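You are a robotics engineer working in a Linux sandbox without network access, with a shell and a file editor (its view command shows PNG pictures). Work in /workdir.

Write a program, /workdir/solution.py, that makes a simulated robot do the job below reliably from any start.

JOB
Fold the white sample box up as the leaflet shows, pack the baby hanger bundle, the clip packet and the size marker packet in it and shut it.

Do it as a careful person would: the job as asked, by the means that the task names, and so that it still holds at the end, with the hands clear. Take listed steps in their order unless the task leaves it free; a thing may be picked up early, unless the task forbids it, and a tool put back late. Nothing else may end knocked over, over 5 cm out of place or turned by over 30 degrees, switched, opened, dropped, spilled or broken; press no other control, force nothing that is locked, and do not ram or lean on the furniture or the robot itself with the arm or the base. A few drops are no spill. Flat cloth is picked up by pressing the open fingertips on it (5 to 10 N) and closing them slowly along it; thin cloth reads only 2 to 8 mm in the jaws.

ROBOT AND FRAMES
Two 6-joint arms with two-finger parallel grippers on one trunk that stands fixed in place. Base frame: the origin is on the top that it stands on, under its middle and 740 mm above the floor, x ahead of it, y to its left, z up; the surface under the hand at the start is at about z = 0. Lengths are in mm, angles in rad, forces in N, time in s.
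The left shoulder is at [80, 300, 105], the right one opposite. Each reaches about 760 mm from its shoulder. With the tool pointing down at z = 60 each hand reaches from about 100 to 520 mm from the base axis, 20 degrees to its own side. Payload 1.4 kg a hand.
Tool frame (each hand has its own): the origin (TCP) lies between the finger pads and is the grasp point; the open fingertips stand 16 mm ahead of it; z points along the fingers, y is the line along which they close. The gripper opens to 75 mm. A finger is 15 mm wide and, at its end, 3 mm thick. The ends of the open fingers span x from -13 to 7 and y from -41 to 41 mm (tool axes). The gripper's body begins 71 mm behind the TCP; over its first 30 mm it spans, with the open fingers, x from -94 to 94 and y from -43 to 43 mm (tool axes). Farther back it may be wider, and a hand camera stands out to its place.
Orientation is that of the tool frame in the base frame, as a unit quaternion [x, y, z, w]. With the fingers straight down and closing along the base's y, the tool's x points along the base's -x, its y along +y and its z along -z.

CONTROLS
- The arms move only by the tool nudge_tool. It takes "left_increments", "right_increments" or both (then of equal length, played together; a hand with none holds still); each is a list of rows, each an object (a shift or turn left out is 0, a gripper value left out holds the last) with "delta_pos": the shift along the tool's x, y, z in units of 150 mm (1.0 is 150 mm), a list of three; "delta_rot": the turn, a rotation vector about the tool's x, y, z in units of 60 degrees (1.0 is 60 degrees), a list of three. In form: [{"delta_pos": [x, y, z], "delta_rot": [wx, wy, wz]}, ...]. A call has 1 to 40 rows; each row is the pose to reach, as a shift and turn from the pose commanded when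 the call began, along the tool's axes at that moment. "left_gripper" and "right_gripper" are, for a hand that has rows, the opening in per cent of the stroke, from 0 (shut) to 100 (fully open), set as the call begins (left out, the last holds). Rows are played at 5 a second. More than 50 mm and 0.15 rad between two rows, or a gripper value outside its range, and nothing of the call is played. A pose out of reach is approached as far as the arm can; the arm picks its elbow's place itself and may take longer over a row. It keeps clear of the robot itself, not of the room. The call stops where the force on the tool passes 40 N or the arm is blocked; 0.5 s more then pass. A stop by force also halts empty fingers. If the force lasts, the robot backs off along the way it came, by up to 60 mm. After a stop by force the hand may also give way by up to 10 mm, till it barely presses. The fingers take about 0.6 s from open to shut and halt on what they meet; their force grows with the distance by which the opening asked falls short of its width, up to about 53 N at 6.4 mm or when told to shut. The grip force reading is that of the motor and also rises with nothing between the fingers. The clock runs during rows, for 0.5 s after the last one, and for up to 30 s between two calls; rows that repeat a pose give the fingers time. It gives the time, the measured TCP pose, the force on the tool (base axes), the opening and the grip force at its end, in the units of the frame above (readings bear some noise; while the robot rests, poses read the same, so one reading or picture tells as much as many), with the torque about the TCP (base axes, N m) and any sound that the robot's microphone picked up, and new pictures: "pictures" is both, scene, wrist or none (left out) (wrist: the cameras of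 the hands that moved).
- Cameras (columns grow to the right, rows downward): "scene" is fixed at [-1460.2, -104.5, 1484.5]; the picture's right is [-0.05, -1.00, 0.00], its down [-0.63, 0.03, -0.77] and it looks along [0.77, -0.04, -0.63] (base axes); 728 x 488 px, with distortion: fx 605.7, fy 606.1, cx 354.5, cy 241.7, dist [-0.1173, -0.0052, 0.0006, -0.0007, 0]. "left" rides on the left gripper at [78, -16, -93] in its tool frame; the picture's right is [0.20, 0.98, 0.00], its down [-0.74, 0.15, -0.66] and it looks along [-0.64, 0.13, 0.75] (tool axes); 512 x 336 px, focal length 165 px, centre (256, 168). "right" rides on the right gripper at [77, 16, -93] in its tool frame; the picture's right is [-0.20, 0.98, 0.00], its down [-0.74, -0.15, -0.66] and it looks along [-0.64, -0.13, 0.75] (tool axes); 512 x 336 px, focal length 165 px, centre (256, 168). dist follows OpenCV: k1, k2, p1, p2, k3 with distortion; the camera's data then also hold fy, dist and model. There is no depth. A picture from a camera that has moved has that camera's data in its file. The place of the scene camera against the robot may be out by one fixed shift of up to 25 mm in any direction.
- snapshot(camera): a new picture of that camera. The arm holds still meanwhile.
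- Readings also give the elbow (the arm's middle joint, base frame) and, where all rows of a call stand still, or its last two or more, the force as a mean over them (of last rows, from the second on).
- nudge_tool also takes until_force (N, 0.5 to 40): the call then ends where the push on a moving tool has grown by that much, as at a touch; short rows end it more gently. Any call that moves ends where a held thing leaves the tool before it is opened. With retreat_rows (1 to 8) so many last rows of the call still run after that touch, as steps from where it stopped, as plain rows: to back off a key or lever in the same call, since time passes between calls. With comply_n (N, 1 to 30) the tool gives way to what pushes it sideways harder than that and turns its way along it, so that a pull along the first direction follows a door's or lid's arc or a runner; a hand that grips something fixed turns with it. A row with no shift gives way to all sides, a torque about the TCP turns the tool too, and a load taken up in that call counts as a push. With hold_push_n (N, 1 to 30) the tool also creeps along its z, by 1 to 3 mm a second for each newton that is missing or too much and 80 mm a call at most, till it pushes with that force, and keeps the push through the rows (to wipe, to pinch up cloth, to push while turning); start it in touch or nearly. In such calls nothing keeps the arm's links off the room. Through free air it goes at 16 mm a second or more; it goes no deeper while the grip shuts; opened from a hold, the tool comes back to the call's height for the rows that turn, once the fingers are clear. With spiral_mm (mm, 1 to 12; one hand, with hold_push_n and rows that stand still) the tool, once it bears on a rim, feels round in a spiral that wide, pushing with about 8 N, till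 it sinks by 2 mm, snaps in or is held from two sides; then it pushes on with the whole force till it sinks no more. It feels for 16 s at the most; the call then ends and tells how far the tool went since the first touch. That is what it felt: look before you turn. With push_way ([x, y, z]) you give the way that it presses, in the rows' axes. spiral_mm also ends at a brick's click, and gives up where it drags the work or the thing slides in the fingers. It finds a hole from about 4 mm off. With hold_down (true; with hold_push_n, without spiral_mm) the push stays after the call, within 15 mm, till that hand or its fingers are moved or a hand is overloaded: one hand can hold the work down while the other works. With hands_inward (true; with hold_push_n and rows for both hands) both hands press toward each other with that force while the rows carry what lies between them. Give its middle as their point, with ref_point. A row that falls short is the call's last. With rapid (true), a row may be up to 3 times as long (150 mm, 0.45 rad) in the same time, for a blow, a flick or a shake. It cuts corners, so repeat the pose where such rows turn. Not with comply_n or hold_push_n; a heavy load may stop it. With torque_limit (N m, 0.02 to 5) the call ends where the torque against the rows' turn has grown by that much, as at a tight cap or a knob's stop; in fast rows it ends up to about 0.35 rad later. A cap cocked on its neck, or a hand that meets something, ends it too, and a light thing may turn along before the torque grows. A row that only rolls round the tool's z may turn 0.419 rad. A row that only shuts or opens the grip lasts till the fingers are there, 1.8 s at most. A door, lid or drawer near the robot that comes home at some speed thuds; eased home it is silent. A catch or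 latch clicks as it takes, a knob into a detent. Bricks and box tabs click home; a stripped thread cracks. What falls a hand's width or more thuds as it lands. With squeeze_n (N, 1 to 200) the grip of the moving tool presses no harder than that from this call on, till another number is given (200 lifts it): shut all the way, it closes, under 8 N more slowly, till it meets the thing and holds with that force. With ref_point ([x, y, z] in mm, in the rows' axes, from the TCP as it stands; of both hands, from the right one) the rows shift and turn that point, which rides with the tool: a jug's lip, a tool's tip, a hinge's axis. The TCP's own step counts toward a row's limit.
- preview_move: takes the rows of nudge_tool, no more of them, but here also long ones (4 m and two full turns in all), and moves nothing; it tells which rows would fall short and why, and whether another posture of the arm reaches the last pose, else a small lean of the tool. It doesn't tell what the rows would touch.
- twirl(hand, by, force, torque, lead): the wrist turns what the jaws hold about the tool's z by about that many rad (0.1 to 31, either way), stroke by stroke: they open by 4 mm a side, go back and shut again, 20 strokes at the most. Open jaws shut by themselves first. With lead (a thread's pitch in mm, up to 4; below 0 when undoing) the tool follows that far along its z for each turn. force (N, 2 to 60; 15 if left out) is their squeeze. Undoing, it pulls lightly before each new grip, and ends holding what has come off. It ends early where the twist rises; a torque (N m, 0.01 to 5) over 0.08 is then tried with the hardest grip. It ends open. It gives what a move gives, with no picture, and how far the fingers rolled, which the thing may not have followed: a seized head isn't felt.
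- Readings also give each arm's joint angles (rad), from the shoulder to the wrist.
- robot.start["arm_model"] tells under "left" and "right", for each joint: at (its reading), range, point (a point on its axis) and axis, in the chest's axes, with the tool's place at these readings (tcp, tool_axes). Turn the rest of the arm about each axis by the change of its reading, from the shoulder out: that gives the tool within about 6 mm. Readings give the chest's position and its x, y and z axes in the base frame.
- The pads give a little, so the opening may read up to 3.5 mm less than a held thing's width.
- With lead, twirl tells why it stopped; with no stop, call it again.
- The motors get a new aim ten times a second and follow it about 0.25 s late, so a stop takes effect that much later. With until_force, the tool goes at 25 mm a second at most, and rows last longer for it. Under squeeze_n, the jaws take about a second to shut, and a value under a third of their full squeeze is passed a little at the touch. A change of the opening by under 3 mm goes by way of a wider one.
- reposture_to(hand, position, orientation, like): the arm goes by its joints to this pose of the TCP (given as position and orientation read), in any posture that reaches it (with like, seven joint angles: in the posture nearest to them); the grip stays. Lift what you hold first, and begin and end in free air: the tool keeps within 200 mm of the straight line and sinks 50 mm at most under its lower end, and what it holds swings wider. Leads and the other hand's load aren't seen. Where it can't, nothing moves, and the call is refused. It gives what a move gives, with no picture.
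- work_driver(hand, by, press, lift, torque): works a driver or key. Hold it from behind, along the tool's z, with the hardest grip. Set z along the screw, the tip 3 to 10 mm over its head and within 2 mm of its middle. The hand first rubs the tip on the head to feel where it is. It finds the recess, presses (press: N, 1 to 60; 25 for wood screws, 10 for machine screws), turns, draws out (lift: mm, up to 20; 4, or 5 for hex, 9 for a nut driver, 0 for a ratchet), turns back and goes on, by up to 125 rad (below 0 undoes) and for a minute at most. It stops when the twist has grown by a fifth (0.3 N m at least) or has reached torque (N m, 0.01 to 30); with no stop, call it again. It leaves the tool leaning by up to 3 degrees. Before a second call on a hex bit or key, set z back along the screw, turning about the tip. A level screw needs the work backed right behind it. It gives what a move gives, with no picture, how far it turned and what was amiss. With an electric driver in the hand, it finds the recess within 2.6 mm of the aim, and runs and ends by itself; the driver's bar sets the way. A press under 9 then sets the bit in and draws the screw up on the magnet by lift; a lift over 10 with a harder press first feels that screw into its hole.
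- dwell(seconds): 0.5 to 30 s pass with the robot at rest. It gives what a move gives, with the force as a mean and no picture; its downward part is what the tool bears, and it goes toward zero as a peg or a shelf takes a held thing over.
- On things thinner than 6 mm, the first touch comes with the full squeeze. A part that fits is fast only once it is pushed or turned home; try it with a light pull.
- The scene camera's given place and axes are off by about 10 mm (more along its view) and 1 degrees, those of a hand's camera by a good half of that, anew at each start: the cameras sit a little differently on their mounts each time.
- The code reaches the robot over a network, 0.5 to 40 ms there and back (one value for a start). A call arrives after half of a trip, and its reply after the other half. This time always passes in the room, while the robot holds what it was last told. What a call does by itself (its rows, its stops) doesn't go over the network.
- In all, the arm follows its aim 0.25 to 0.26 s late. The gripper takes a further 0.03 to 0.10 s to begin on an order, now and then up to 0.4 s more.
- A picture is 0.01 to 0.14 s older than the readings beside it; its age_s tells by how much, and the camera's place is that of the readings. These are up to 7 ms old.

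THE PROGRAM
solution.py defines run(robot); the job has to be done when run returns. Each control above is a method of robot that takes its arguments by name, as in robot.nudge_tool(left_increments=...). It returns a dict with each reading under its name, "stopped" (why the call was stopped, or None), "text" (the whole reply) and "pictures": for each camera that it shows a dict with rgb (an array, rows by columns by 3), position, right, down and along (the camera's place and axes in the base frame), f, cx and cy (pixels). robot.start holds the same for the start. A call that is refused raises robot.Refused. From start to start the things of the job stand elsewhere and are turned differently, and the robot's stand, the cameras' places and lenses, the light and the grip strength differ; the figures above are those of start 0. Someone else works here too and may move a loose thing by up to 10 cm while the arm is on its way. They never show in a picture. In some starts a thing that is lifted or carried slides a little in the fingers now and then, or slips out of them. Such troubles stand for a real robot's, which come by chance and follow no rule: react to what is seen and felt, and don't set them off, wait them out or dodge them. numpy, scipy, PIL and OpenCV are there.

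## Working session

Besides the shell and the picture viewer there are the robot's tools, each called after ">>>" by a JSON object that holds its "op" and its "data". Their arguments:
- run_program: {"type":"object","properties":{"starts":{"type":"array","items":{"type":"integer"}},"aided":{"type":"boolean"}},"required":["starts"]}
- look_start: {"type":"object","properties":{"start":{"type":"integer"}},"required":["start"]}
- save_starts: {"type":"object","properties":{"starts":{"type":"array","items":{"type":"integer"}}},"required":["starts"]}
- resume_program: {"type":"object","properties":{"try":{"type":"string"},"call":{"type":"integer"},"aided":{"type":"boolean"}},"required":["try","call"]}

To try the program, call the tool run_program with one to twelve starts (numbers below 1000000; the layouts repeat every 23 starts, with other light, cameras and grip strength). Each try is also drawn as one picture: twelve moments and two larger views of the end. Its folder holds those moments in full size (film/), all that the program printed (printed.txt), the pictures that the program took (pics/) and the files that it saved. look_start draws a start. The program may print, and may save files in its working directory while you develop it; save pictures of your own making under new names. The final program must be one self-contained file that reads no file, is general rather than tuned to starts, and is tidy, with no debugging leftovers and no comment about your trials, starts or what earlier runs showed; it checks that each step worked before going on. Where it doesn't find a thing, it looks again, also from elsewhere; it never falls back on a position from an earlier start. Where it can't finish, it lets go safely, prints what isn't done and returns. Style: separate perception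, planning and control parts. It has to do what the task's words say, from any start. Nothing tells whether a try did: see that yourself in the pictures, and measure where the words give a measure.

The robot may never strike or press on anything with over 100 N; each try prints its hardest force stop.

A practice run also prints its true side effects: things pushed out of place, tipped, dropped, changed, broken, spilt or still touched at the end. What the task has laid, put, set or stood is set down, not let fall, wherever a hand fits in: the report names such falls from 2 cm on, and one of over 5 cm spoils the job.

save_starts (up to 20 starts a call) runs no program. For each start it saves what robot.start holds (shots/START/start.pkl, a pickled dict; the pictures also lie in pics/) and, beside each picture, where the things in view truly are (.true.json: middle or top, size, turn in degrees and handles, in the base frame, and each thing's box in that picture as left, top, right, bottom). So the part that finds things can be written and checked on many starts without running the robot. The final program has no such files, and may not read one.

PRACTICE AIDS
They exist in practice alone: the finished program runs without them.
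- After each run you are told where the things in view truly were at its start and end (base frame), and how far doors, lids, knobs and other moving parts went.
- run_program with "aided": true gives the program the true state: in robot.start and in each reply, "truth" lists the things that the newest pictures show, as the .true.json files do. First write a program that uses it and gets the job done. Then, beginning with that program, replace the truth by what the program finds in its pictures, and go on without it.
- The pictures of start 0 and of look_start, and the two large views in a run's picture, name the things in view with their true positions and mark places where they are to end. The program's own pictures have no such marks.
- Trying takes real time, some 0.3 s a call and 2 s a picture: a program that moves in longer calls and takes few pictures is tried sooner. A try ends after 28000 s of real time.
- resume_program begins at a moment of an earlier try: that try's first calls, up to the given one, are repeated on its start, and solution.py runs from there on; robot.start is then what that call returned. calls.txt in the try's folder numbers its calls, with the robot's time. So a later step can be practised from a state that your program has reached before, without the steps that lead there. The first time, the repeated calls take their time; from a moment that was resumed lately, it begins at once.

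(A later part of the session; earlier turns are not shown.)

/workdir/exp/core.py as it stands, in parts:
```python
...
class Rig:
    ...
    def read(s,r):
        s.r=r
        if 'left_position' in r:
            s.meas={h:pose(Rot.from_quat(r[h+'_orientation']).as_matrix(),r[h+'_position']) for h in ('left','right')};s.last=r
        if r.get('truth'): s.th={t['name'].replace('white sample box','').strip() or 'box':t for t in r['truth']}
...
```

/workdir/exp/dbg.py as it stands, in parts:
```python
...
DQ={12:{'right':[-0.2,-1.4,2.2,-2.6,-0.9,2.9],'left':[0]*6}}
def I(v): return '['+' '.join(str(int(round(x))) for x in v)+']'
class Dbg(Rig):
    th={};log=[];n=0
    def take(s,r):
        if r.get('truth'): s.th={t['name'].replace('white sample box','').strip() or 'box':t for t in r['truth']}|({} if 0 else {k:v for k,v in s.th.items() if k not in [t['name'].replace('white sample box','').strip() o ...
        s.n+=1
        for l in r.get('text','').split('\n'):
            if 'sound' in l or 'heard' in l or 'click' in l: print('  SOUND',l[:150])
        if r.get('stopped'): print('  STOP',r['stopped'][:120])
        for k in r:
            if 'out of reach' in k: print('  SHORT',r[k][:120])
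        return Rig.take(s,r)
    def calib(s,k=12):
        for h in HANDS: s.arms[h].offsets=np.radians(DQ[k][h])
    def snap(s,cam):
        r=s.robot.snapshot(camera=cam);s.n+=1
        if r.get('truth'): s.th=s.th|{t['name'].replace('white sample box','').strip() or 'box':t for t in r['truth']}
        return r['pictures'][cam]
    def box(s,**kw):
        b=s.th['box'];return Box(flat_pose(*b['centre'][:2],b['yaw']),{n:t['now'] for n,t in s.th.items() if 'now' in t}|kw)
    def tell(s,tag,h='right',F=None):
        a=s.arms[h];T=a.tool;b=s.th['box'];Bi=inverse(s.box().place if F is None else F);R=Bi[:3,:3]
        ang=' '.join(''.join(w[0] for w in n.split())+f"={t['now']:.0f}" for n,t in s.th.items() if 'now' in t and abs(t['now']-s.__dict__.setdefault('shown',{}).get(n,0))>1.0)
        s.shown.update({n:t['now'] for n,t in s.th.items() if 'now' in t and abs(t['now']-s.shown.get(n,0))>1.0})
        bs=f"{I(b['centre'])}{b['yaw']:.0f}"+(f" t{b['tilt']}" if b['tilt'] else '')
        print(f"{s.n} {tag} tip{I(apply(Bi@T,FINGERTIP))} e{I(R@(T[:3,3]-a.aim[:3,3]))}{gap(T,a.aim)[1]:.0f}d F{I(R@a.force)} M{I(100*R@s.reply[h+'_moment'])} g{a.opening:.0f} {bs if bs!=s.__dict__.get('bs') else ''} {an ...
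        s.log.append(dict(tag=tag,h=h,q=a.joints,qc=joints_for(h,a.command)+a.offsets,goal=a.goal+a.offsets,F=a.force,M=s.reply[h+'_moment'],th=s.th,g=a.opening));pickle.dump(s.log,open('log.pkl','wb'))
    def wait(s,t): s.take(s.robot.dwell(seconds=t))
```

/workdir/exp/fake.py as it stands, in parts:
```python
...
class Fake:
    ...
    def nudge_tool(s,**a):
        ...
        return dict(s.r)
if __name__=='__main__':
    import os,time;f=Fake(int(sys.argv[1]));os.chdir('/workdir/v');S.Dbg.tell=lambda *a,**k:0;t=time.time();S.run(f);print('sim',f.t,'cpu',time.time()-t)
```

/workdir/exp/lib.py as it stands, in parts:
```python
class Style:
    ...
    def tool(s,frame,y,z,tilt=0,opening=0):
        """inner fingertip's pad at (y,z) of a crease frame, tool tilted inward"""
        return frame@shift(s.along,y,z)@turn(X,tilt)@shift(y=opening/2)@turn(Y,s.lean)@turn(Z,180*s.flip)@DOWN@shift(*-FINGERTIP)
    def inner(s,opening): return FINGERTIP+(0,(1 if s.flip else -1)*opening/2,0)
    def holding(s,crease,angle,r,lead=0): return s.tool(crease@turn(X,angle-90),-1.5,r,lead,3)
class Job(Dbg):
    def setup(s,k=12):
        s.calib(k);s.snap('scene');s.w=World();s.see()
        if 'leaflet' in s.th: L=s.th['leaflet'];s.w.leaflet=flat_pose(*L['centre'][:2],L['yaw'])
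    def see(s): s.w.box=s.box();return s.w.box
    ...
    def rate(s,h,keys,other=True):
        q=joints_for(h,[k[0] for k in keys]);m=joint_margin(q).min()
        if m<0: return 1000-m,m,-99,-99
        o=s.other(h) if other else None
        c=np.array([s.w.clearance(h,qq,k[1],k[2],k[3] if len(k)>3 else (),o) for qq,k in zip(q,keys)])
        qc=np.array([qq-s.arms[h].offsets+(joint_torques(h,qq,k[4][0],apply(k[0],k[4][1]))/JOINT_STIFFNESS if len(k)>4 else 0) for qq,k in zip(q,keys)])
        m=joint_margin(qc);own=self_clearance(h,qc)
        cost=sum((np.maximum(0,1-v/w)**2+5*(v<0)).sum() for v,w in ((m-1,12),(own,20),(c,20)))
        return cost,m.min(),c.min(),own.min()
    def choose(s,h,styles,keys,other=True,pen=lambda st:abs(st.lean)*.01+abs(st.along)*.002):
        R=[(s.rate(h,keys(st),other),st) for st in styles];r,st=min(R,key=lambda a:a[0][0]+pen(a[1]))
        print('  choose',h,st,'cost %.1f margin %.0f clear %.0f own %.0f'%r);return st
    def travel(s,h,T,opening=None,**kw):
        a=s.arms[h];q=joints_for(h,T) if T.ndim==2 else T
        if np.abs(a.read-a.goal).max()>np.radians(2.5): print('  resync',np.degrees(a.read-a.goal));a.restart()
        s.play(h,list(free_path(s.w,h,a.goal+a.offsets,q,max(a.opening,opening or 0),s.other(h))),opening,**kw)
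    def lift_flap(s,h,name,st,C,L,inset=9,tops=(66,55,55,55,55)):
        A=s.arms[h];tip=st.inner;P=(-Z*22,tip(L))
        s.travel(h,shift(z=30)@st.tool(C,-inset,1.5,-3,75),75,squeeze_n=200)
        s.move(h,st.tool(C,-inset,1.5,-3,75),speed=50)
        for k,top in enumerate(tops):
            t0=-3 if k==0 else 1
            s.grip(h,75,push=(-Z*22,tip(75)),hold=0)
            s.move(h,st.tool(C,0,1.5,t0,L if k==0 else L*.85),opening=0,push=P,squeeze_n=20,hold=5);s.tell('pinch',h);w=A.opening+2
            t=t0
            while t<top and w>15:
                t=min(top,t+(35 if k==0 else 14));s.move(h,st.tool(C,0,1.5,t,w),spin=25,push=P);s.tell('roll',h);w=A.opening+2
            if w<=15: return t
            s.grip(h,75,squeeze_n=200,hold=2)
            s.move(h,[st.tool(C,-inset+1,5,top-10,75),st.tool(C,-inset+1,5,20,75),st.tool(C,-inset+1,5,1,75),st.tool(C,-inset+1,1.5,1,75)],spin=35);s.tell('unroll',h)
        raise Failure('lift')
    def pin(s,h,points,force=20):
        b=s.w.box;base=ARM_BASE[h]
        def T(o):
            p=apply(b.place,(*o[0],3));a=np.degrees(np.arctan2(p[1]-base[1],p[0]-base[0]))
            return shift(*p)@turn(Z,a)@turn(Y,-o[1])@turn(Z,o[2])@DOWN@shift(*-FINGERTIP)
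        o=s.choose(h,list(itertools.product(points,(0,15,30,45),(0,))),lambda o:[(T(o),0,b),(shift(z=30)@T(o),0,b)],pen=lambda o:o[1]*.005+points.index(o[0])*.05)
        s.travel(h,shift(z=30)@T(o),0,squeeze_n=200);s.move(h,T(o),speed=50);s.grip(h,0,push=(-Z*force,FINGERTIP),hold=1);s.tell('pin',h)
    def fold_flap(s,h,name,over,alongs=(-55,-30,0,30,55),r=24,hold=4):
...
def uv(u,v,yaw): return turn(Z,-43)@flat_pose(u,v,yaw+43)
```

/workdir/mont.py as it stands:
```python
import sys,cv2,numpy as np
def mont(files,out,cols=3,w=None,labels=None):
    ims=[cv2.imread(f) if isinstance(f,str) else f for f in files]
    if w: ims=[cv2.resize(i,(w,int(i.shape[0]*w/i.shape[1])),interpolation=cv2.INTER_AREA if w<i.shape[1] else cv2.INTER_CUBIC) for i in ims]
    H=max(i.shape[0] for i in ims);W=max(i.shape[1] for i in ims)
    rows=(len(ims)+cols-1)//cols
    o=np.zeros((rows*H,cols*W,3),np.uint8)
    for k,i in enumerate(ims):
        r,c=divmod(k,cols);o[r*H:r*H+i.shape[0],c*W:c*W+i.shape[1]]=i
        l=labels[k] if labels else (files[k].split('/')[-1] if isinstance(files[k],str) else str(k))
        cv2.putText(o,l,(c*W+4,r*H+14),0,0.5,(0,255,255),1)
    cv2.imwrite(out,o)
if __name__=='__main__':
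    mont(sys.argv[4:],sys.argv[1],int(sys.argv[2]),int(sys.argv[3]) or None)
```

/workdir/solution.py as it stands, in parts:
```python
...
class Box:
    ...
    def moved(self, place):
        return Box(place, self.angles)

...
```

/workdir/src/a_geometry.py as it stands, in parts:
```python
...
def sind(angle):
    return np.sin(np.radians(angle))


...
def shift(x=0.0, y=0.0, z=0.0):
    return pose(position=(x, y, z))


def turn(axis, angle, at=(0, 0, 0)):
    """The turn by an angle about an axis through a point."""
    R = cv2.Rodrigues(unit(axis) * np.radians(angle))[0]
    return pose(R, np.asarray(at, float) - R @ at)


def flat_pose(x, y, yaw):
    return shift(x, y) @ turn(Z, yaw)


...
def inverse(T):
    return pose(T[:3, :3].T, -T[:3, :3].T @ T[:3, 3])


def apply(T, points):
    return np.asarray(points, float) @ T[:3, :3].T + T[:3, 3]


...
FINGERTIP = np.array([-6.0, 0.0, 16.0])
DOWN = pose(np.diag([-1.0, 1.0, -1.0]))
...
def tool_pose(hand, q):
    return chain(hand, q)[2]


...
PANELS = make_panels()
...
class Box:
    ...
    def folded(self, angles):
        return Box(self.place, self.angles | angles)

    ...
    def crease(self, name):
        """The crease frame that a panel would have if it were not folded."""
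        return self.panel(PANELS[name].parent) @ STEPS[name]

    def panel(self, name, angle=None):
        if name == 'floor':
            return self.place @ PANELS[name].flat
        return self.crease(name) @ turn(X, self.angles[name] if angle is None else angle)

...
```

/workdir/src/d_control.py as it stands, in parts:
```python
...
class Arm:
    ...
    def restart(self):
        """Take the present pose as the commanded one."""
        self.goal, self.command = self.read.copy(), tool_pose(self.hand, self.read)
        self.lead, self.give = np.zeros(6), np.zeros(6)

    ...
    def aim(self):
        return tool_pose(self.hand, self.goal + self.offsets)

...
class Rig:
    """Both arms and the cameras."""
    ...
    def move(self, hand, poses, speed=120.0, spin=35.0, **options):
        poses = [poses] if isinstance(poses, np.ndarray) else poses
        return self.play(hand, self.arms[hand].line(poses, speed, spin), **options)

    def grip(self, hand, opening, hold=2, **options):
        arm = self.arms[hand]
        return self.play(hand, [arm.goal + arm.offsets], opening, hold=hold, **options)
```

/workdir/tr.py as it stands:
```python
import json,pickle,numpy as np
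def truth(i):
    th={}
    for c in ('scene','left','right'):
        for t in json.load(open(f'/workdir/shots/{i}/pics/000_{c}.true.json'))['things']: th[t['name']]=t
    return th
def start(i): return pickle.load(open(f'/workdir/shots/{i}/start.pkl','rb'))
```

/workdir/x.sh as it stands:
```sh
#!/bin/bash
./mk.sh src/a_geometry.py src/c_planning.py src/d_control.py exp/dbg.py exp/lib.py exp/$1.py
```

>>> {"op": "run_program", "data": {"starts": [12], "aided": true}}

```text
start 12: the program ran to its end; ended at 109 s after 55 calls; force stops 0; side effects: none; picture: runs/022_start12/film.png
truly, at the start (base frame, mm): white sample box middle [320.0, -315.0, 2.0], turned 53.0 degrees; baby hanger bundle middle [210.0, 102.0, 8.0], turned 49.0 degrees; white sample box inside top [319.0, -314.0, 3.0], turned 53.0 degrees; clip packet middle [310.0, 314.0, 9.0], turned -21.0 degrees; size marker packet middle [537.0, -549.0, 9.0], turned -139.0 degrees; white sample box right side middle [405.0, -203.0, 2.0], turned to 0.0 degrees (shut 90.0, open 0.0); white sample box front wall middle [417.0, -388.0, 2.0], turned to -0.0 degrees (shut 90.0, open 0.0); white sample box right front ear middle [499.0, -274.0, 2.0], turned to -0.0 degrees (shut 90.0, open 0.0); white sample box wall top middle [443.0, -408.0, 2.0], turned to -0.0 degrees (shut 90.0, open 0.0); white sample box inner wall middle [468.0, -427.0, 2.0], turned to -0.0 degrees (shut 90.0, open 0.0); white sample box back wall middle [224.0, -242.0, 2.0], turned to -0.0 degrees (shut 90.0, open 0.0); white sample box right back ear middle [311.0, -132.0, 2.0], turned to 0.0 degrees (shut 90.0, open 0.0); leaflet middle [572.0, -137.0, 133.0], turned -34.0 degrees; white sample box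 left side middle [236.0, -427.0, 2.0], turned to 0.0 degrees (shut 90.0, open 0.0); white sample box left front ear middle [330.0, -498.0, 2.0], turned to -0.0 degrees (shut 90.0, open 0.0); white sample box left back ear middle [142.0, -356.0, 2.0], turned to 0.0 degrees (shut 90.0, open 0.0)
truly, at the end (base frame, mm): white sample box middle [318.0, -381.0, 2.0], turned 48.0 degrees; baby hanger bundle middle [210.0, 102.0, 8.0], turned 49.0 degrees; white sample box inside top [317.0, -380.0, 3.0], turned 48.0 degrees; clip packet middle [310.0, 314.0, 9.0], turned -21.0 degrees; size marker packet middle [537.0, -549.0, 9.0], turned -139.0 degrees; white sample box right side middle [395.0, -296.0, 31.0], turned to 84.0 degrees (shut 90.0, open 0.0); white sample box right front ear middle [482.0, -374.0, 30.0], turned to -0.9 degrees (shut 90.0, open 0.0); white sample box right back ear middle [308.0, -217.0, 30.0], turned to -1.0 degrees (shut 90.0, open 0.0); white sample box front wall middle [407.0, -462.0, 2.0], turned to 0.0 degrees (shut 90.0, open 0.0); white sample box back wall middle [228.0, -300.0, 2.0], turned to -0.0 degrees (shut 90.0, open 0.0); white sample box wall top middle [432.0, -483.0, 2.0], turned to 0.0 degrees (shut 90.0, open 0.0); leaflet middle [572.0, -137.0, 133.0], turned -34.0 degrees; white sample box inner wall middle [455.0, -505.0, 2.0], turned to -0.0 degrees (shut 90.0, open 0.0); white sample box left side middle [240.0, -467.0, 30.0], turned to 80.2 degrees (shut 90.0, open 0.0); white sample box right lid wing middle [227.0, -124.0, 2.0], turned to 0.3 degrees (shut 90.0, open 0.0); white sample box left front ear middle [327.0, -546.0, 30.0], turned to -0.9 degrees (shut 90.0, open 0.0)
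truly, parts that move: white sample box right side turns from 90 (shut) to 0 (open) degrees: 0 at the start, 0 to 142.7 on the way, 84 at the end; white sample box front wall turns from 90 (shut) to 0 (open) degrees: -0 at the start, -0 to 0.2 on the way, 0 at the end; white sample box right front ear turns from 90 (shut) to 0 (open) degrees: -0 at the start, -13.9 to 0.1 on the way, -0.9 at the end; white sample box wall top turns from 90 (shut) to 0 (open) degrees: -0 at the start, -0.1 to -0 on the way, 0 at the end; white sample box inner wall turns from 90 (shut) to 0 (open) degrees: -0 at the start, -0 to -0 on the way, -0 at the end; white sample box back wall turns from 90 (shut) to 0 (open) degrees: -0 at the start, -0.1 to 0.3 on the way, -0 at the end; white sample box right back ear turns from 90 (shut) to 0 (open) degrees: 0 at the start, -14.1 to 0.3 on the way, -1 at the end; white sample box left side turns from 90 (shut) to 0 (open) degrees: 0 at the start, 0 to 141.9 on the way, 80.2 at the end
-26 2] e[11 5 -7]4d F[2 -1 17] M[-14 -33 -7] g13 [316 -319 2]53 ls=88
14 roll tip[-109 -27 1] e[2 4 -5]3d F[-6 0 20] M[2 -110 -4] g2 [315 -320 2]53 ls=114
15 deep tip[-109 -28 2] e[-2 3 -1]3d F[-9 0 15] M[14 -135 12] g3 [316 -318 2]53 ls=117
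16 back tip[-111 -27 1] e[-2 6 -1]1d F[1 -1 7] M[28 -5 1] g3 [315 -317 2]53 ls=78
18 up tip[-121 -31 23] e[-1 -1 -1]1d F[1 0 -3] M[-2 5 -5] g30 [316 -316 2]53 ls=61
19 regrip tip[-119 -29 27] e[3 0 3]1d F[2 -1 0] M[-3 -5 -4] g2 [318 -315 3]53 ls=72
21 over tip[-91 -30 20] e[5 -2 3]1d F[-2 2 5] M[9 -31 8] g2 [317 -315 2]54 ls=142 lfe=-12 lbe=-12
22 rest tip[-113 -29 27] e[-7 1 1]2d F[0 -4 2] M[23 4 -5] g2 [311 -325 2]52 ls=84 lfe=-1 lbe=-1
23 carried tip[-115 -28 27] e[6 3 2]2d F[3 5 1] M[-5 -5 -10] g2 [308 -383 2]48 ls=80
25 out tip[-124 -22 77] e[3 -4 -1]1d F[1 -1 -2] M[-6 0 -6] g20  
  choose right (s30 l-15 f0) cost 0.6 margin 16 clear 5 own 17
29 pinch tip[138 -24 0] e[1 6 -1]2d F[-3 0 24] M[2 59 5] g61 [310 -380 2]48 
30 roll tip[130 -21 12] e[-4 9 -7]2d F[4 -2 20] M[-7 51 -2] g54  rs=33
31 roll tip[119 -19 21] e[-1 11 -7]3d F[0 0 23] M[-25 30 9] g53  rs=69
33 unroll tip[145 -31 6] e[6 -2 2]2d F[-4 3 2] M[2 -1 7] g75 [310 -382 2]48 rs=32
35 pinch tip[135 -31 3] e[0 -1 -1]1d F[2 0 22] M[-8 60 5] g48  
36 roll tip[130 -27 6] e[-4 2 -3]1d F[1 0 19] M[-17 46 7] g48  rs=46
37 roll tip[127 -26 10] e[-4 3 -5]2d F[2 -2 19] M[-20 40 -2] g47  rs=60
38 roll tip[123 -25 16] e[-5 4 -4]1d F[2 -2 19] M[-20 37 7] g44  rs=76
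39 roll tip[118 -23 16] e[-4 6 -6]1d F[-2 2 25] M[-46 34 -4] g44  rs=89
41 unroll tip[145 -31 6] e[5 -2 2]2d F[-2 1 2] M[1 -4 6] g75 [310 -383 2]48 rs=43
43 pinch tip[129 -30 2] e[-5 -2 -1]1d F[1 -2 19] M[-7 39 8] g43 [311 -382 2]48 rs=46
44 roll tip[117 -27 3] e[-11 1 -6]3d F[1 -3 20] M[-16 28 10] g21 [312 -381 2]48 rs=82
45 roll tip[105 -25 -1] e[-11 3 -9]4d F[1 -3 18] M[1 36 5] g2  rs=115
46 deep tip[106 -28 1] e[-2 1 -3]1d F[6 -2 14] M[-9 51 -19] g3  rs=119
47 back tip[112 -31 5] e[2 -2 2]1d F[-4 1 5] M[17 -4 3] g2  rs=79
49 up tip[121 -30 25] e[1 0 0]1d F[-5 3 -1] M[3 -4 5] g30 [311 -382 2]48 rs=62
50 regrip tip[120 -28 27] e[-6 2 3]1d F[-5 2 0] M[0 7 2] g2 [307 -386 2]48 rs=72
52 over tip[89 -25 16] e[-3 -2 -1]1d F[-1 0 7] M[2 31 5] g2 [318 -386 2]48 rs=143 rfe=-14 rbe=-14
53 rest tip[114 -27 28] e[5 -3 3]2d F[-4 3 0] M[-10 -10 9] g2 [321 -380 2]48 rs=85 rfe=-1 rbe=-1
55 out tip[118 -13 76] e[1 -2 -2]0d F[0 0 -2] M[4 -7 4] g20 [318 -381 2]48 
56 end tip[118 -13 76] e[1 -2 -2]0d F[0 0 -2] M[4 -7 4] g20
```

```bash
cd /workdir
cat >> exp/lib.py <<'EOF'
def fold_ear(s,h,name,now=0,hold=10):
    b=s.see();C=b.crease(name);up=np.sign(C[2,0]);ig=[name,PANELS[name].parent]
    def T(o,ang,depth=30,lead=0):
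        st=Style(up*(27-depth),o[0]*up,o[1]);T0=st.holding(C,ang,30,lead)
        return T0 if T0[:3,0]@b.panel(name,ang)[:3,1]<0 else st.holding(C,ang,46,lead)
    keys=lambda o:[(T(o,o[2],-20),40+o[2],b,ig),(T(o,o[2]),40+o[2],b,ig),(T(o,(o[2]+o[3])/2),3,b,ig),(T(o,o[3]+3),3,b,ig),(T(o,.63*o[3]-10,-20),20,b,ig)]
    o=s.choose(h,list(itertools.product((75,90,105),(0,1),(now,now+18,now+35),(135,125,115,100,85))),keys,pen=lambda o:abs(o[0]-90)*.02+(o[2]-now)*.01+(135-o[3])*.03)
    op=min(75,35+o[2]-now)
    s.travel(h,T(o,o[2],-20),op);s.move(h,T(o,o[2]),speed=60);s.tell('at',h);s.grip(h,0,hold=3);s.tell('grip',h)
    s.move(h,[T(o,a) for a in np.linspace(o[2],o[3]+3,8)[1:]],spin=35,hold=hold);s.tell('over',h)
    rest=.63*o[3]-10
    s.move(h,[T(o,a) for a in np.linspace(o[3],rest,4)[1:]],spin=35);s.grip(h,20,hold=1);s.move(h,T(o,rest,-20));s.tell('out',h);s.see()
    return rest
Job.fold_ear=fold_ear
EOF
cat > exp/x7.py <<'EOF'
def run(robot):
    g=Job(robot);g.setup();h='right';A=g.arms[h];b=g.see()
    g.travel(h,shift(*apply(b.place,(0,-60,130)))@turn(Z,-20)@DOWN@turn(Z,180));g.snap('right');g.see()
    g.pin('left',[(50,240),(70,290),(20,200)],25)
    for n in ('right front ear','left front ear'):
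        r=g.fold_ear(h,n)
        if r<60: g.fold_ear(h,n,r)
    g.snap('scene');g.tell('end')
EOF
python3 - <<'EOF'
s=open('/workdir/exp/fake.py').read()
s=s.replace("f=Fake(int(sys.argv[1]));","f=Fake(int(sys.argv[1])) if sys.argv[1].isdigit() else from_log(sys.argv[1],int(sys.argv[2]));")
s=s.replace("if __name__","""def from_log(run,k):
    L=pickle.load(open(f'/workdir/runs/{run}/log.pkl','rb'));f=Fake(int(run.split('start')[1]));l=L[k]
    th=[dict(t,name=t['name']) for t in l['th'].values()];f.start['truth']=f.r['truth']=th
    for h in S.HANDS:
        ll=[x for x in L[:k%len(L)+1] if x['h']==h]
        if ll:
            T=S.tool_pose(h,ll[-1]['q']-np.radians(S.DQ[12][h]))
            for d in (f.r,f.start): d[h+'_position']=T[:3,3];d[h+'_orientation']=R.from_matrix(T[:3,:3]).as_quat();d[h+'_grip_width']=ll[-1]['g']
    return f
if __name__""")
open('/workdir/exp/fake.py','w').write(s)
s=open('/workdir/exp/x7.py').read().replace("@turn(Z,-20)@DOWN@turn(Z,180))","@turn(Z,-20)@DOWN)");open('/workdir/exp/x7.py','w').write(s)
EOF
./x.sh x7 && python3 exp/fake.py 022_start12 -1
```

```text
  choose left ((50, 240), 15, 0) cost 0.0 margin 25 clear 24 own 160
  choose right (90, 1, 35, 135) cost 1.7 margin 3 clear 48 own 114
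  choose right (90, 1, 0, 100) cost 0.2 margin 9 clear 50 own 99
  choose right (90, 0, 71.0, 135) cost 0.0 margin 15 clear 52 own 141
sim 62.7 cpu 3.500088930130005
```

>>> {"op": "resume_program", "data": {"try": "022_start12", "call": 55, "aided": true}}

```text
start 12: the program ran to its end; ended at 177 s after 28 calls; force stops 0; side effects: samples lid is still touched; picture: runs/023_start12/film.png
truly, at the start (base frame, mm): white sample box middle [320.0, -315.0, 2.0], turned 53.0 degrees; baby hanger bundle middle [210.0, 102.0, 8.0], turned 49.0 degrees; white sample box inside top [319.0, -314.0, 3.0], turned 53.0 degrees; clip packet middle [310.0, 314.0, 9.0], turned -21.0 degrees; size marker packet middle [537.0, -549.0, 9.0], turned -139.0 degrees; white sample box right side middle [405.0, -203.0, 2.0], turned to 0.0 degrees (shut 90.0, open 0.0); white sample box front wall middle [417.0, -388.0, 2.0], turned to -0.0 degrees (shut 90.0, open 0.0); white sample box right front ear middle [499.0, -274.0, 2.0], turned to -0.0 degrees (shut 90.0, open 0.0); white sample box wall top middle [443.0, -408.0, 2.0], turned to -0.0 degrees (shut 90.0, open 0.0); white sample box inner wall middle [468.0, -427.0, 2.0], turned to -0.0 degrees (shut 90.0, open 0.0); white sample box back wall middle [224.0, -242.0, 2.0], turned to -0.0 degrees (shut 90.0, open 0.0); white sample box right back ear middle [311.0, -132.0, 2.0], turned to 0.0 degrees (shut 90.0, open 0.0); leaflet middle [572.0, -137.0, 133.0], turned -34.0 degrees; white sample box left side middle [236.0, -427.0, 2.0], turned to 0.0 degrees (shut 90.0, open 0.0); white sample box left front ear middle [330.0, -498.0, 2.0], turned to -0.0 degrees (shut 90.0, open 0.0);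 white sample box left back ear middle [142.0, -356.0, 2.0], turned to 0.0 degrees (shut 90.0, open 0.0)
truly, at the end (base frame, mm): white sample box middle [319.0, -381.0, 2.0], turned 48.0 degrees; baby hanger bundle middle [210.0, 102.0, 8.0], turned 49.0 degrees; white sample box inside top [317.0, -380.0, 3.0], turned 48.0 degrees; clip packet middle [310.0, 314.0, 9.0], turned -21.0 degrees; size marker packet middle [537.0, -549.0, 9.0], turned -139.0 degrees; white sample box right lid wing middle [226.0, -124.0, 2.0], turned to 0.2 degrees (shut 90.0, open 0.0); white sample box lid middle [143.0, -223.0, 1.0], turned to 0.1 degrees (shut 90.0, open 0.0); white sample box left front ear middle [331.0, -511.0, 35.0], turned to 74.6 degrees (shut 90.0, open 0.0); white sample box lid flap middle [60.0, -149.0, 2.0], turned to 0.1 degrees (shut 90.0, open 0.0); white sample box left side middle [241.0, -468.0, 30.0], turned to 80.9 degrees (shut 90.0, open 0.0); white sample box front wall middle [409.0, -462.0, 2.0], turned to 0.5 degrees (shut 90.0, open 0.0); white sample box right back ear middle [307.0, -217.0, 30.0], turned to -1.0 degrees (shut 90.0, open 0.0); white sample box wall top middle [433.0, -483.0, 2.0], turned to 0.0 degrees (shut 90.0, open 0.0); white sample box back wall middle [229.0, -300.0, 2.0], turned to -0.1 degrees (shut 90.0, open 0.0); white sample box inner wall middle [456.0, -504.0, 2.0], turned to -0.0 degrees (shut 90.0, open 0.0); white sample box right front ear middle [447.0, -381.0, 33.0], turned to 74.6 degrees (shut 90.0, open 0.0)
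truly, parts that move: white sample box right side turns from 90 (shut) to 0 (open) degrees: 0 at the start, 0 to 142.8 on the way, 84.9 at the end; white sample box front wall turns from 90 (shut) to 0 (open) degrees: -0 at the start, -0 to 1.1 on the way, 0.5 at the end; white sample box right front ear turns from 90 (shut) to 0 (open) degrees: -0 at the start, -14.2 to 136.6 on the way, 74.6 at the end; white sample box wall top turns from 90 (shut) to 0 (open) degrees: -0 at the start, -0 to -0 on the way, 0 at the end; white sample box inner wall turns from 90 (shut) to 0 (open) degrees: -0 at the start, -0 to -0 on the way, -0 at the end; white sample box back wall turns from 90 (shut) to 0 (open) degrees: -0 at the start, -3.6 to 0.4 on the way, -0.1 at the end; white sample box right back ear turns from 90 (shut) to 0 (open) degrees: 0 at the start, -14.3 to 0.2 on the way, -1 at the end; white sample box left side turns from 90 (shut) to 0 (open) degrees: 0 at the start, 0 to 142 on the way, 80.9 at the end
  choose left ((50, 240), 15, 0) cost 0.0 margin 25 clear 24 own 160
7 pin tip[51 250 0] e[1 9 -3]2d F[2 3 28] M[0 -5 0] g0 [319 -381 2]48 rbe=-1 ls=80 rs=84
  choose right (90, 1, 35, 135) cost 3.1 margin 3 clear 9 own 114
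9 at tip[91 -128 49] e[2 -1 18]2d F[3 -4 4] M[4 -4 -5] g70 [318 -381 2]48 t1 l=2 rs=80 bw=-2
10 grip tip[88 -127 47] e[0 0 17]2d F[2 -1 5] M[5 -16 4] g2 [319 -381 3]48 t1 rfe=35 l=3 fw=1 rs=86 bw=-4
11 over tip[82 -59 46] e[-2 -4 14]2d F[2 -7 4] M[45 -10 -1] g2 [319 -381 2]48 rfe=137 rs=91 l=0 bw=-0
14 out tip[74 -101 94] e[-1 -1 12]2d F[-5 5 -3] M[-6 -4 5] g20  rfe=75 rs=85
  choose right (90, 1, 0, 100) cost 0.2 margin 8 clear 50 own 99
16 at tip[-118 -115 42] e[-1 3 14]1d F[-1 0 2] M[6 4 4] g35  
17 grip tip[-116 -118 41] e[0 1 13]2d F[-1 1 4] M[-3 2 3] g2  
18 over tip[-86 -81 45] e[1 1 12]2d F[0 -5 4] M[42 -1 1] g2  lfe=102 ls=81
21 out tip[-99 -106 89] e[2 1 8]1d F[1 0 -2] M[-8 5 -5] g20  lfe=54
  choose right (90, 0, 71.0, 135) cost 0.0 margin 15 clear 51 own 142
23 at tip[-74 -100 48] e[-2 4 13]1d F[-1 0 2] M[2 7 6] g53  
24 grip tip[-73 -102 47] e[0 1 13]2d F[-2 0 4] M[18 25 7] g2  lfe=70
25 over tip[-85 -55 46] e[1 0 13]2d F[1 -7 4] M[46 15 3] g2  lfe=137 ls=83
28 out tip[-79 -100 94] e[0 0 10]2d F[1 0 -3] M[-1 7 -6] g20  lfe=75 ls=81
29 end tip[-79 -100 94] e[0 0 10]2d F[1 0 -3] M[-1 7 -6] g20
```

```bash
cd /workdir
tail -3 runs/023_start12/calls.txt; wc -l runs/023_start12/calls.txt
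python3 - <<'EOF'
s=open('exp/dbg.py').read()
s=s.replace("t['name'].replace('white sample box','').strip() or 'box'","NM(t)")
s=s.replace("class Dbg","def NM(t): return t['name'].replace('white sample box','').replace('lid flap','tuck').strip() or 'box'\nclass Dbg")
s+='''    def resync(s,h):
        for d in (1,-1,1,-1):
            r=s.robot.nudge_tool(**{h+'_increments':[{'delta_pos':[0,0,-d*12/150]}]},until_force=0.5);s.n+=1;Rig.take(s,r)
            if r['stopped']: break
        print('  resync',d,r['stopped']);s.arms[h].restart()
'''
open('exp/dbg.py','w').write(s)
s=open('exp/lib.py').read()
s=s.replace("def lift_flap(s,h,name,st,C,L,inset=9,tops=(66,55,55,55,55)):","def lift_flap(s,h,name,st,C,L,inset=9,tops=(66,55,55,55,55),creep=0):")
s=s.replace("            if w<=15: return t\n","            if w<=15: return t\n            if creep: s.wait(creep);s.tell('creep',h)\n")
s+='''
def front_wall(s,h):
    b=s.see();C=b.crease('inner wall');L=56;ig=['inner wall','wall top','front wall'];A=s.arms[h]
    def held(st,c1,a):
        bb=b.folded({'front wall':c1,'wall top':(a-c1)/2,'inner wall':(a-c1)/2});return st.holding(bb.crease('inner wall'),(a-c1)/2,3)
    keys=lambda st:[(shift(z=30)@st.tool(C,-6,1.5,-3,75),75,b,ig),(st.tool(C,-6,1.5,-3,75),75,b,ig,(-Z*22,st.inner(75)))]+[(st.tool(C,0,1.5,t,L),L,b,ig,(-Z*22,st.inner(L))) for t in (25,35,45,55,66)]+[(held(st,c,a),3,b,ig) for c,a in ((30,110),(60,135),(90,160))]+[(held(st,50,85)@shift(z=-65),20,b,ig)]
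    st=s.choose(h,[Style(a,l,f) for a in range(-40,41,10) for l in (-10,0,10) for f in (0,1)],keys)
    t=s.lift_flap(h,'inner wall',st,C,L,6,(66,66,60,60,60),8)
    s.grip(h,0,squeeze_n=200,push=(-Z*10,FINGERTIP));s.tell('shut',h)
    for c,a in ((20,110),(45,125),(70,145),(92,162)):
        s.move(h,held(st,c,a),speed=50,spin=25,push=(b.place[:3,1]*c/30-Z*2,FINGERTIP));s.tell('up',h)
    s.wait(5);s.tell('held',h)
    s.move(h,[held(st,75,130),held(st,50,85)],speed=50);s.tell('rest',h);s.grip(h,20,hold=1);s.move(h,A.aim@shift(z=-65));s.tell('out',h)
    return st
def roll_over(s,h,d=38,op=50):
    b=s.see();C=b.crease('front wall');A=s.arms[h];ig=['inner wall','wall top','front wall']
    def at(c1,a,off=1.5):
        P=b.folded({'front wall':c1,'wall top':(a-c1)/2,'inner wall':(a-c1)/2}).panel('inner wall');return apply(inverse(C)@P,(0,d,-off)),P[:3,2]
    def T(st,c1,a,off=1.5):
        p,n=at(c1,a,off);return st.tool(C,p[1]+3*max(0,sind(a)),p[2],0,op)
    c0=b.angles['front wall'];a0=c0+b.angles['wall top']+b.angles['inner wall']
    plan=[(70,a0+30),(86,150),(88,180),(88,205),(88,225),(88,240)]
    keys=lambda st:[(shift(z=35)@T(st,c0,a0,18),op,b,ig),(T(st,c0,a0,18),op,b,ig)]+[(T(st,*p),op,b,ig) for p in plan]
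    st=s.choose(h,[Style(a,l,f) for a in (0,) for l in (-10,0,10) for f in (0,1)],keys)
    s.travel(h,T(st,c0,a0,18),op);s.tell('at',h)
    for c1,a in plan:
        n=at(c1,a)[1];F=n*(5 if a<140 else 11 if a<170 else 13)
        s.move(h,T(st,c1,a),speed=50,push=(F,st.inner(op)),hold=1);s.tell('push',h)
    s.move(h,st.tool(C,-8.5,24,0,10),speed=25,opening=0,push=(-Z*5,FINGERTIP),hold=4);s.tell('pinch',h)
    s.grip(h,30);s.tell('open',h);s.move(h,shift(z=60)@A.aim);s.tell('out',h)
Job.front_wall=front_wall;Job.roll_over=roll_over
'''
open('exp/lib.py','w').write(s)
EOF
cat > exp/x8.py <<'EOF'
def run(robot):
    g=Job(robot);g.setup();h='right';A=g.arms[h];g.resync(h);g.snap('right');b=g.see()
    g.front_wall(h);g.snap('right');g.tell('end')
EOF
./x.sh x8 && python3 exp/fake.py 023_start12 -1
```

```text
81 176.0 s nudge_tool
82 177.1 s nudge_tool
83 177.2 s snapshot
83 runs/023_start12/calls.txtTraceback (most recent call last):
  File "/workdir/exp/fake.py", line 31, in <module>
    import os,time;f=Fake(int(sys.argv[1])) if sys.argv[1].isdigit() else from_log(sys.argv[1],int(sys.argv[2]));os.chdir('/workdir/v');S.Dbg.tell=lambda *a,**k:0;t=time.time();S.run(f);print('sim',f.t,'cpu',time.time()-t)
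                                                                                                                                                                                 ~~~~~^^^
  File "/workdir/solution.py", line 687, in run
    g=Job(robot);g.setup();h='right';A=g.arms[h];g.resync(h);g.snap('right');b=g.see()
                                                 ~~~~~~~~^^^
  File "/workdir/solution.py", line 565, in resync
    r=s.robot.nudge_tool(**{h+'_increments':[{'delta_pos':[0,0,-d*12/150]}]},until_force=0.5);s.n+=1;Rig.take(s,r)
  File "/workdir/exp/fake.py", line 17, in nudge_tool
    T=T0@S.pose(R.from_rotvec(np.array(w['delta_rot'])*np.pi/3).as_matrix(),np.array(w['delta_pos'])*150);d,an=S.gap(L,T);assert d<50 and an<8.59,(d,an);L=T
                                       ~^^^^^^^^^^^^^
KeyError: 'delta_rot'
```

```bash
cd /workdir && python3 - <<'EOF'
s=open('exp/dbg.py').read()
s=s.replace("{'delta_pos':[0,0,-d*12/150]}","{'delta_pos':[0,0,-d*12/150],'delta_rot':[0,0,0]}")
open('exp/dbg.py','w').write(s)
s=open('exp/lib.py').read()
s=s.replace("    def setup(s,k=12):\n","    def setup(s,k=12,prev=None,at=-1):\n        if prev: s.th={NM(t):t for t in pickle.load(open(f'/workdir/runs/{prev}/log.pkl','rb'))[at]['th'].values()}|s.th\n")
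open('exp/lib.py','w').write(s)
EOF
sed -i "s/g.setup()/g.setup(prev='023_start12')/" exp/x8.py; ./x.sh x8 && python3 exp/fake.py 023_start12 -1
```

```text
  resync -1 None
  choose right (s-40 l10 f0) cost 42.4 margin -2 clear -40 own -34
sim 19.6 cpu 0.4560554027557373
```

```bash
cd /workdir && python3 - <<'EOF'
s=open('exp/lib.py').read()
s=s.replace("        return cost,m.min(),c.min(),own.min()","        s.detail=f'm{I(m)} c{I(c)} own{I(own)}';return cost,m.min(),c.min(),own.min()")
s=s.replace("%r);return st","%r)\n        if r[0]>4:\n            for r2,s2 in sorted(R,key=lambda a:a[0][0])[:s.__dict__.get('nshow',1)]: s.detail='';s.rate(h,keys(s2),other);print('    ',s2,s.detail)\n        return st")
open('exp/lib.py','w').write(s)
EOF
sed -i "s/b=g.see()/b=g.see();g.nshow=8/" exp/x8.py;./x.sh x8 && python3 exp/fake.py 023_start12 -1
```

```text
  resync -1 None
  choose right (s-40 l10 f0) cost 42.4 margin -2 clear -40 own -34
     (s-40 l10 f0) m[13 21 22 23 24 26 20 18 18 8 -2] c[42 22 11 1 -1 5 3 24 22 -40 44] own[174 195 123 86 53 25 2 138 48 -34 136]
     (s-30 l10 f0) m[13 22 23 24 25 27 19 19 19 7 -2] c[38 22 7 -5 -8 -2 -1 20 29 -43 46] own[175 197 121 85 51 23 0 136 46 -36 137]
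     (s-20 l10 f0) m[13 23 24 25 27 26 18 21 21 6 -2] c[35 22 1 -7 -12 -7 -4 17 33 -45 48] own[176 198 120 83 50 21 -2 135 44 -39 138]
     (s-10 l10 f0) m[13 24 26 27 28 26 18 22 22 5 -2] c[35 22 2 -6 -12 -10 -7 17 28 -47 50] own[177 199 119 82 49 20 -3 134 43 -41 139]
     (s0 l10 f0) 
     (s10 l10 f0) 
     (s20 l10 f0) 
     (s30 l10 f0) 
sim 19.6 cpu 0.5712301731109619
```

```bash
cd /workdir && cat > /tmp/t.py <<'EOF'
import sys;sys.path.insert(0,'/workdir');sys.path.insert(0,'/workdir/exp')
from solution import *
from fake import Fake,from_log
g=Job(from_log('023_start12',-1));g.setup();b0=g.see();h='right';L=56;ig=['inner wall','wall top','front wall'];g.arms[h].offsets*=0
g.w.leaflet=None
for yaw in (17,32,47,62,77):
 for u in (490,520,550,580):
    b=b0.moved(uv(u,-85,yaw));C=b.crease('inner wall')
    def held(st,c1,a):
        bb=b.folded({'front wall':c1,'wall top':(a-c1)/2,'inner wall':(a-c1)/2});return st.holding(bb.crease('inner wall'),(a-c1)/2,3)
    keys=lambda st:[(shift(z=30)@st.tool(C,-6,1.5,-3,75),75,b,ig),(st.tool(C,-6,1.5,-3,75),75,b,ig,(-Z*22,st.inner(75)))]+[(st.tool(C,0,1.5,t,L),L,b,ig,(-Z*22,st.inner(L))) for t in (25,35,45,55,66)]+[(held(st,c,a),3,b,ig) for c,a in ((30,110),(60,135),(90,152))]+[(held(st,50,95)@shift(z=-60),20,b,ig)]
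    R=[(g.rate(h,keys(st),False),st) for st in [Style(a,l,f) for a in range(-45,46,15) for l in (-10,0,10) for f in (0,1)]];r,st=min(R,key=lambda a:a[0][0]);g.detail='';g.rate(h,keys(st),False)
    print(u,yaw,st,'%.1f'%r[0],g.detail)
EOF
python3 /tmp/t.py
```

```text
490 17 (s45 l-10 f1) 10.1 m[12 29 50 51 43 35 27 39 45 28 7] c[42 22 14 4 0 5 -12 24 19 31 73] own[166 204 126 97 71 47 24 142 79 44 131]
520 17 (s45 l-10 f1) 10.7 m[6 23 48 57 49 41 33 38 47 29 4] c[42 22 14 4 0 5 -12 24 19 31 77] own[153 196 151 120 91 66 42 166 95 55 131]
550 17 (s30 l10 f1) 15.9 m[14 26 53 52 42 33 25 51 42 25 16] c[41 25 9 5 3 -7 -11 23 20 18 73] own[184 211 134 99 68 41 19 152 70 19 180]
580 17 (s30 l10 f1) 16.3 m[6 18 50 59 49 40 32 49 49 31 13] c[41 25 9 5 3 -7 -11 23 20 18 73] own[162 194 160 123 90 62 40 177 89 35 177]
490 32 (s45 l-10 f1) 10.4 m[10 26 51 51 41 31 23 44 41 24 8] c[42 22 14 4 0 5 -12 24 19 14 63] own[173 209 129 96 65 38 13 144 65 14 156]
520 32 (s-30 l0 f0) 5.9 m[9 9 8 9 11 14 18 4 3 4 4] c[44 27 16 13 13 13 6 27 24 1 74] own[155 178 131 94 60 31 7 149 60 1 155]
550 32 (s-45 l10 f0) 3.7 m[9 11 12 13 15 18 22 7 8 11 8] c[41 22 14 5 4 8 3 22 19 9 81] own[157 177 147 109 76 48 25 162 69 9 171]
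580 32 (s45 l10 f0) 38.5 m[1 14 23 24 25 26 27 19 20 20 12] c[37 22 -2 -8 -11 -11 -12 16 8 2 72] own[146 176 155 114 79 49 25 168 68 2 172]
490 47 (s45 l-10 f1) 24.1 m[10 24 48 49 39 29 21 47 37 17 10] c[42 22 14 4 0 5 -12 24 19 -7 79] own[177 211 129 92 59 30 6 143 54 -7 173]
520 47 (s45 l-10 f1) 11.8 m[2 17 47 47 45 35 27 46 42 21 7] c[42 22 14 4 0 5 -12 24 19 7 79] own[160 196 153 114 79 49 24 166 70 7 169]
550 47 (s0 l10 f0) 1001.3 
580 47 (s-45 l-10 f0) 1090.0 
490 62 (s-45 l10 f0) 29.5 m[13 25 30 31 32 25 17 28 28 10 15] c[41 22 14 5 4 8 3 22 19 -26 81] own[179 203 119 82 48 18 -6 134 40 -26 180]
520 62 (s-45 l10 f0) 17.0 m[5 18 31 32 32 32 24 29 29 16 12] c[41 22 14 5 4 8 3 22 19 -9 81] own[161 190 144 104 69 39 15 157 58 -9 178]
550 62 (s-45 l-10 f0) 1090.0 
580 62 (s-45 l-10 f0) 1090.0 
490 77 (s-45 l10 f0) 20.6 m[10 24 40 41 37 27 19 38 35 13 12] c[41 22 14 5 4 8 3 22 19 -18 81] own[179 207 126 88 54 25 0 140 47 -18 183]
520 77 (s-45 l10 f0) 15.4 m[2 17 41 42 42 34 26 40 40 19 9] c[41 22 14 5 4 8 3 22 19 0 81] own[160 193 151 111 76 46 21 163 65 0 176]
550 77 (s-45 l-10 f0) 1090.0 
580 77 (s-45 l-10 f0) 1090.0 
```

```bash
cd /workdir && sed -i 's/for yaw in (17,32,47,62,77)/for yaw in (38,47,55,62)/; s/for u in (490,520,550,580)/for u in (490,505,520)/; s/((30,110),(60,135),(90,152))/((30,110),(60,125),(80,135))/; s/shift(z=30)/shift(z=18)/; s/held(st,50,95)/held(st,40,90)/; s/for l in (-10,0,10)/for l in (-10,0,10,20)/' /tmp/t.py; python3 /tmp/t.py; python3 - <<'EOF'
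from lay import *
for i in range(40):
    t=truth(i)
    if 'leaflet' in t and i<23:
        L=t['leaflet'];T=turn(Z,43)@flat_pose(*L['centre'][:2],L['yaw']);print(i,apply(T,[(-210,-96,0),(210,-96,0)])[:,:2].round().ravel(),end=' | ')
EOF
```

```text
490 38 (s-30 l0 f0) 10.4 m[12 12 12 13 14 16 15 8 5 4 7] c[41 27 16 13 13 13 3 27 26 36 64] own[174 189 111 74 41 12 -13 129 74 36 150]
505 38 (s-30 l0 f0) 8.5 m[12 12 12 13 15 17 18 8 6 5 5] c[41 27 16 13 13 13 6 27 26 39 67] own[168 184 122 85 51 22 -3 140 82 43 146]
520 38 (s-30 l0 f0) 2.7 m[10 12 12 13 15 18 21 9 7 6 3] c[41 27 16 13 13 13 6 27 26 39 71] own[160 177 134 96 61 32 7 151 91 51 141]
490 47 (s-30 l0 f0) 9.3 m[15 17 18 19 20 22 15 14 13 12 6] c[41 27 16 13 13 13 3 27 26 33 75] own[174 191 115 77 42 12 -13 132 73 33 153]
505 47 (s-30 l0 f0) 7.7 m[12 17 18 19 20 22 18 15 14 13 5] c[41 27 16 13 13 13 6 27 26 39 78] own[167 185 126 87 52 22 -3 143 82 40 149]
520 47 (s-30 l0 f0) 2.3 m[8 17 19 20 21 23 21 15 14 14 2] c[41 27 16 13 13 13 6 27 26 39 78] own[159 178 139 98 63 32 7 155 91 48 143]
490 55 (s-30 l0 f0) 9.2 m[14 21 23 24 25 23 15 20 19 19 6] c[41 27 16 13 13 13 3 27 26 32 78] own[175 193 118 79 44 13 -12 134 73 32 156]
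505 55 (s-45 l10 f0) 3.5 m[14 23 26 27 28 28 20 23 23 23 7] c[38 22 14 5 4 8 3 22 21 36 78] own[179 197 127 89 55 26 2 141 80 37 164]
520 55 (s-30 l0 f0) 2.5 m[6 16 24 25 26 27 21 21 21 21 1] c[41 27 16 13 13 13 6 27 26 39 78] own[158 179 141 100 64 33 7 157 91 47 146]
490 62 (s-30 l0 f0) 9.0 m[13 23 27 28 29 24 15 25 25 25 6] c[41 27 16 13 13 13 4 27 26 31 78] own[176 195 119 80 45 14 -12 136 74 31 158]
505 62 (s-45 l10 f0) 3.4 m[12 22 31 31 32 29 20 28 28 28 6] c[38 22 14 5 4 8 3 22 21 36 78] own[177 197 132 93 58 29 4 145 82 40 163]
520 62 (s-45 l10 f0) 3.3 m[8 18 31 32 32 32 24 29 29 29 3] c[38 22 14 5 4 8 3 22 21 36 78] own[168 190 144 104 69 39 15 157 92 48 157]
1 [262. 154. 680. 198.] | 2 [317. 219. 731. 154.] | 3 [274. 202. 694. 180.] | 4 [195. 162. 614. 147.] | 6 [209. 162. 629. 155.] | 8 [341. 157. 761. 149.] | 9 [177. 240. 597. 226.] | 11 [282. 248. 700. 211.] | 12 [319. 162. 734. 228.] | 13 [275. 126. 684. 221.] | 15 [303. 228. 722. 206.] | 18 [289. 223. 709. 238.] | 19 [200. 218. 620. 218.] | 20 [368. 152. 776. 253.] | 21 [229. 219. 648. 190.] | 22 [263. 147. 683. 154.] | 
```

```bash
cd /workdir && python3 - <<'EOF'
s=open('exp/lib.py').read()
s=s.replace("for t in (25,35,45,55,66)]+[(held(st,c,a),3,b,ig) for c,a in ((30,110),(60,135),(90,160))]+[(held(st,50,85)@shift(z=-65),20,b,ig)]","for t in (25,35,45,55,62)]+[(held(st,c,a),3,b,ig) for c,a in ((30,110),(60,125),(82,137))]+[(held(st,40,90)@shift(z=-60),20,b,ig)]")
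s=s.replace("(66,66,60,60,60),8)","(62,62,60,60,60),8)").replace("((20,110),(45,125),(70,145),(92,162))","((20,108),(45,120),(65,130),(82,137))").replace("[held(st,75,130),held(st,50,85)]","[held(st,62,115),held(st,42,90)]").replace("A.aim@shift(z=-65)","A.aim@shift(z=-60)")
s=s.replace("s.travel(h,shift(z=30)@st.tool(C,-inset","s.travel(h,shift(z=18)@st.tool(C,-inset").replace("(shift(z=30)@st.tool(C,","(shift(z=18)@st.tool(C,")
open('exp/lib.py','w').write(s)
EOF
sed -i "s/;g.nshow=8//" exp/x8.py;./x.sh x8 && python3 exp/fake.py 023_start12 -1
```

```text
  resync -1 None
  choose right (s-30 l0 f0) cost 1.6 margin 3 clear 11 own 10
sim 18.8 cpu 3.2209081649780273
```

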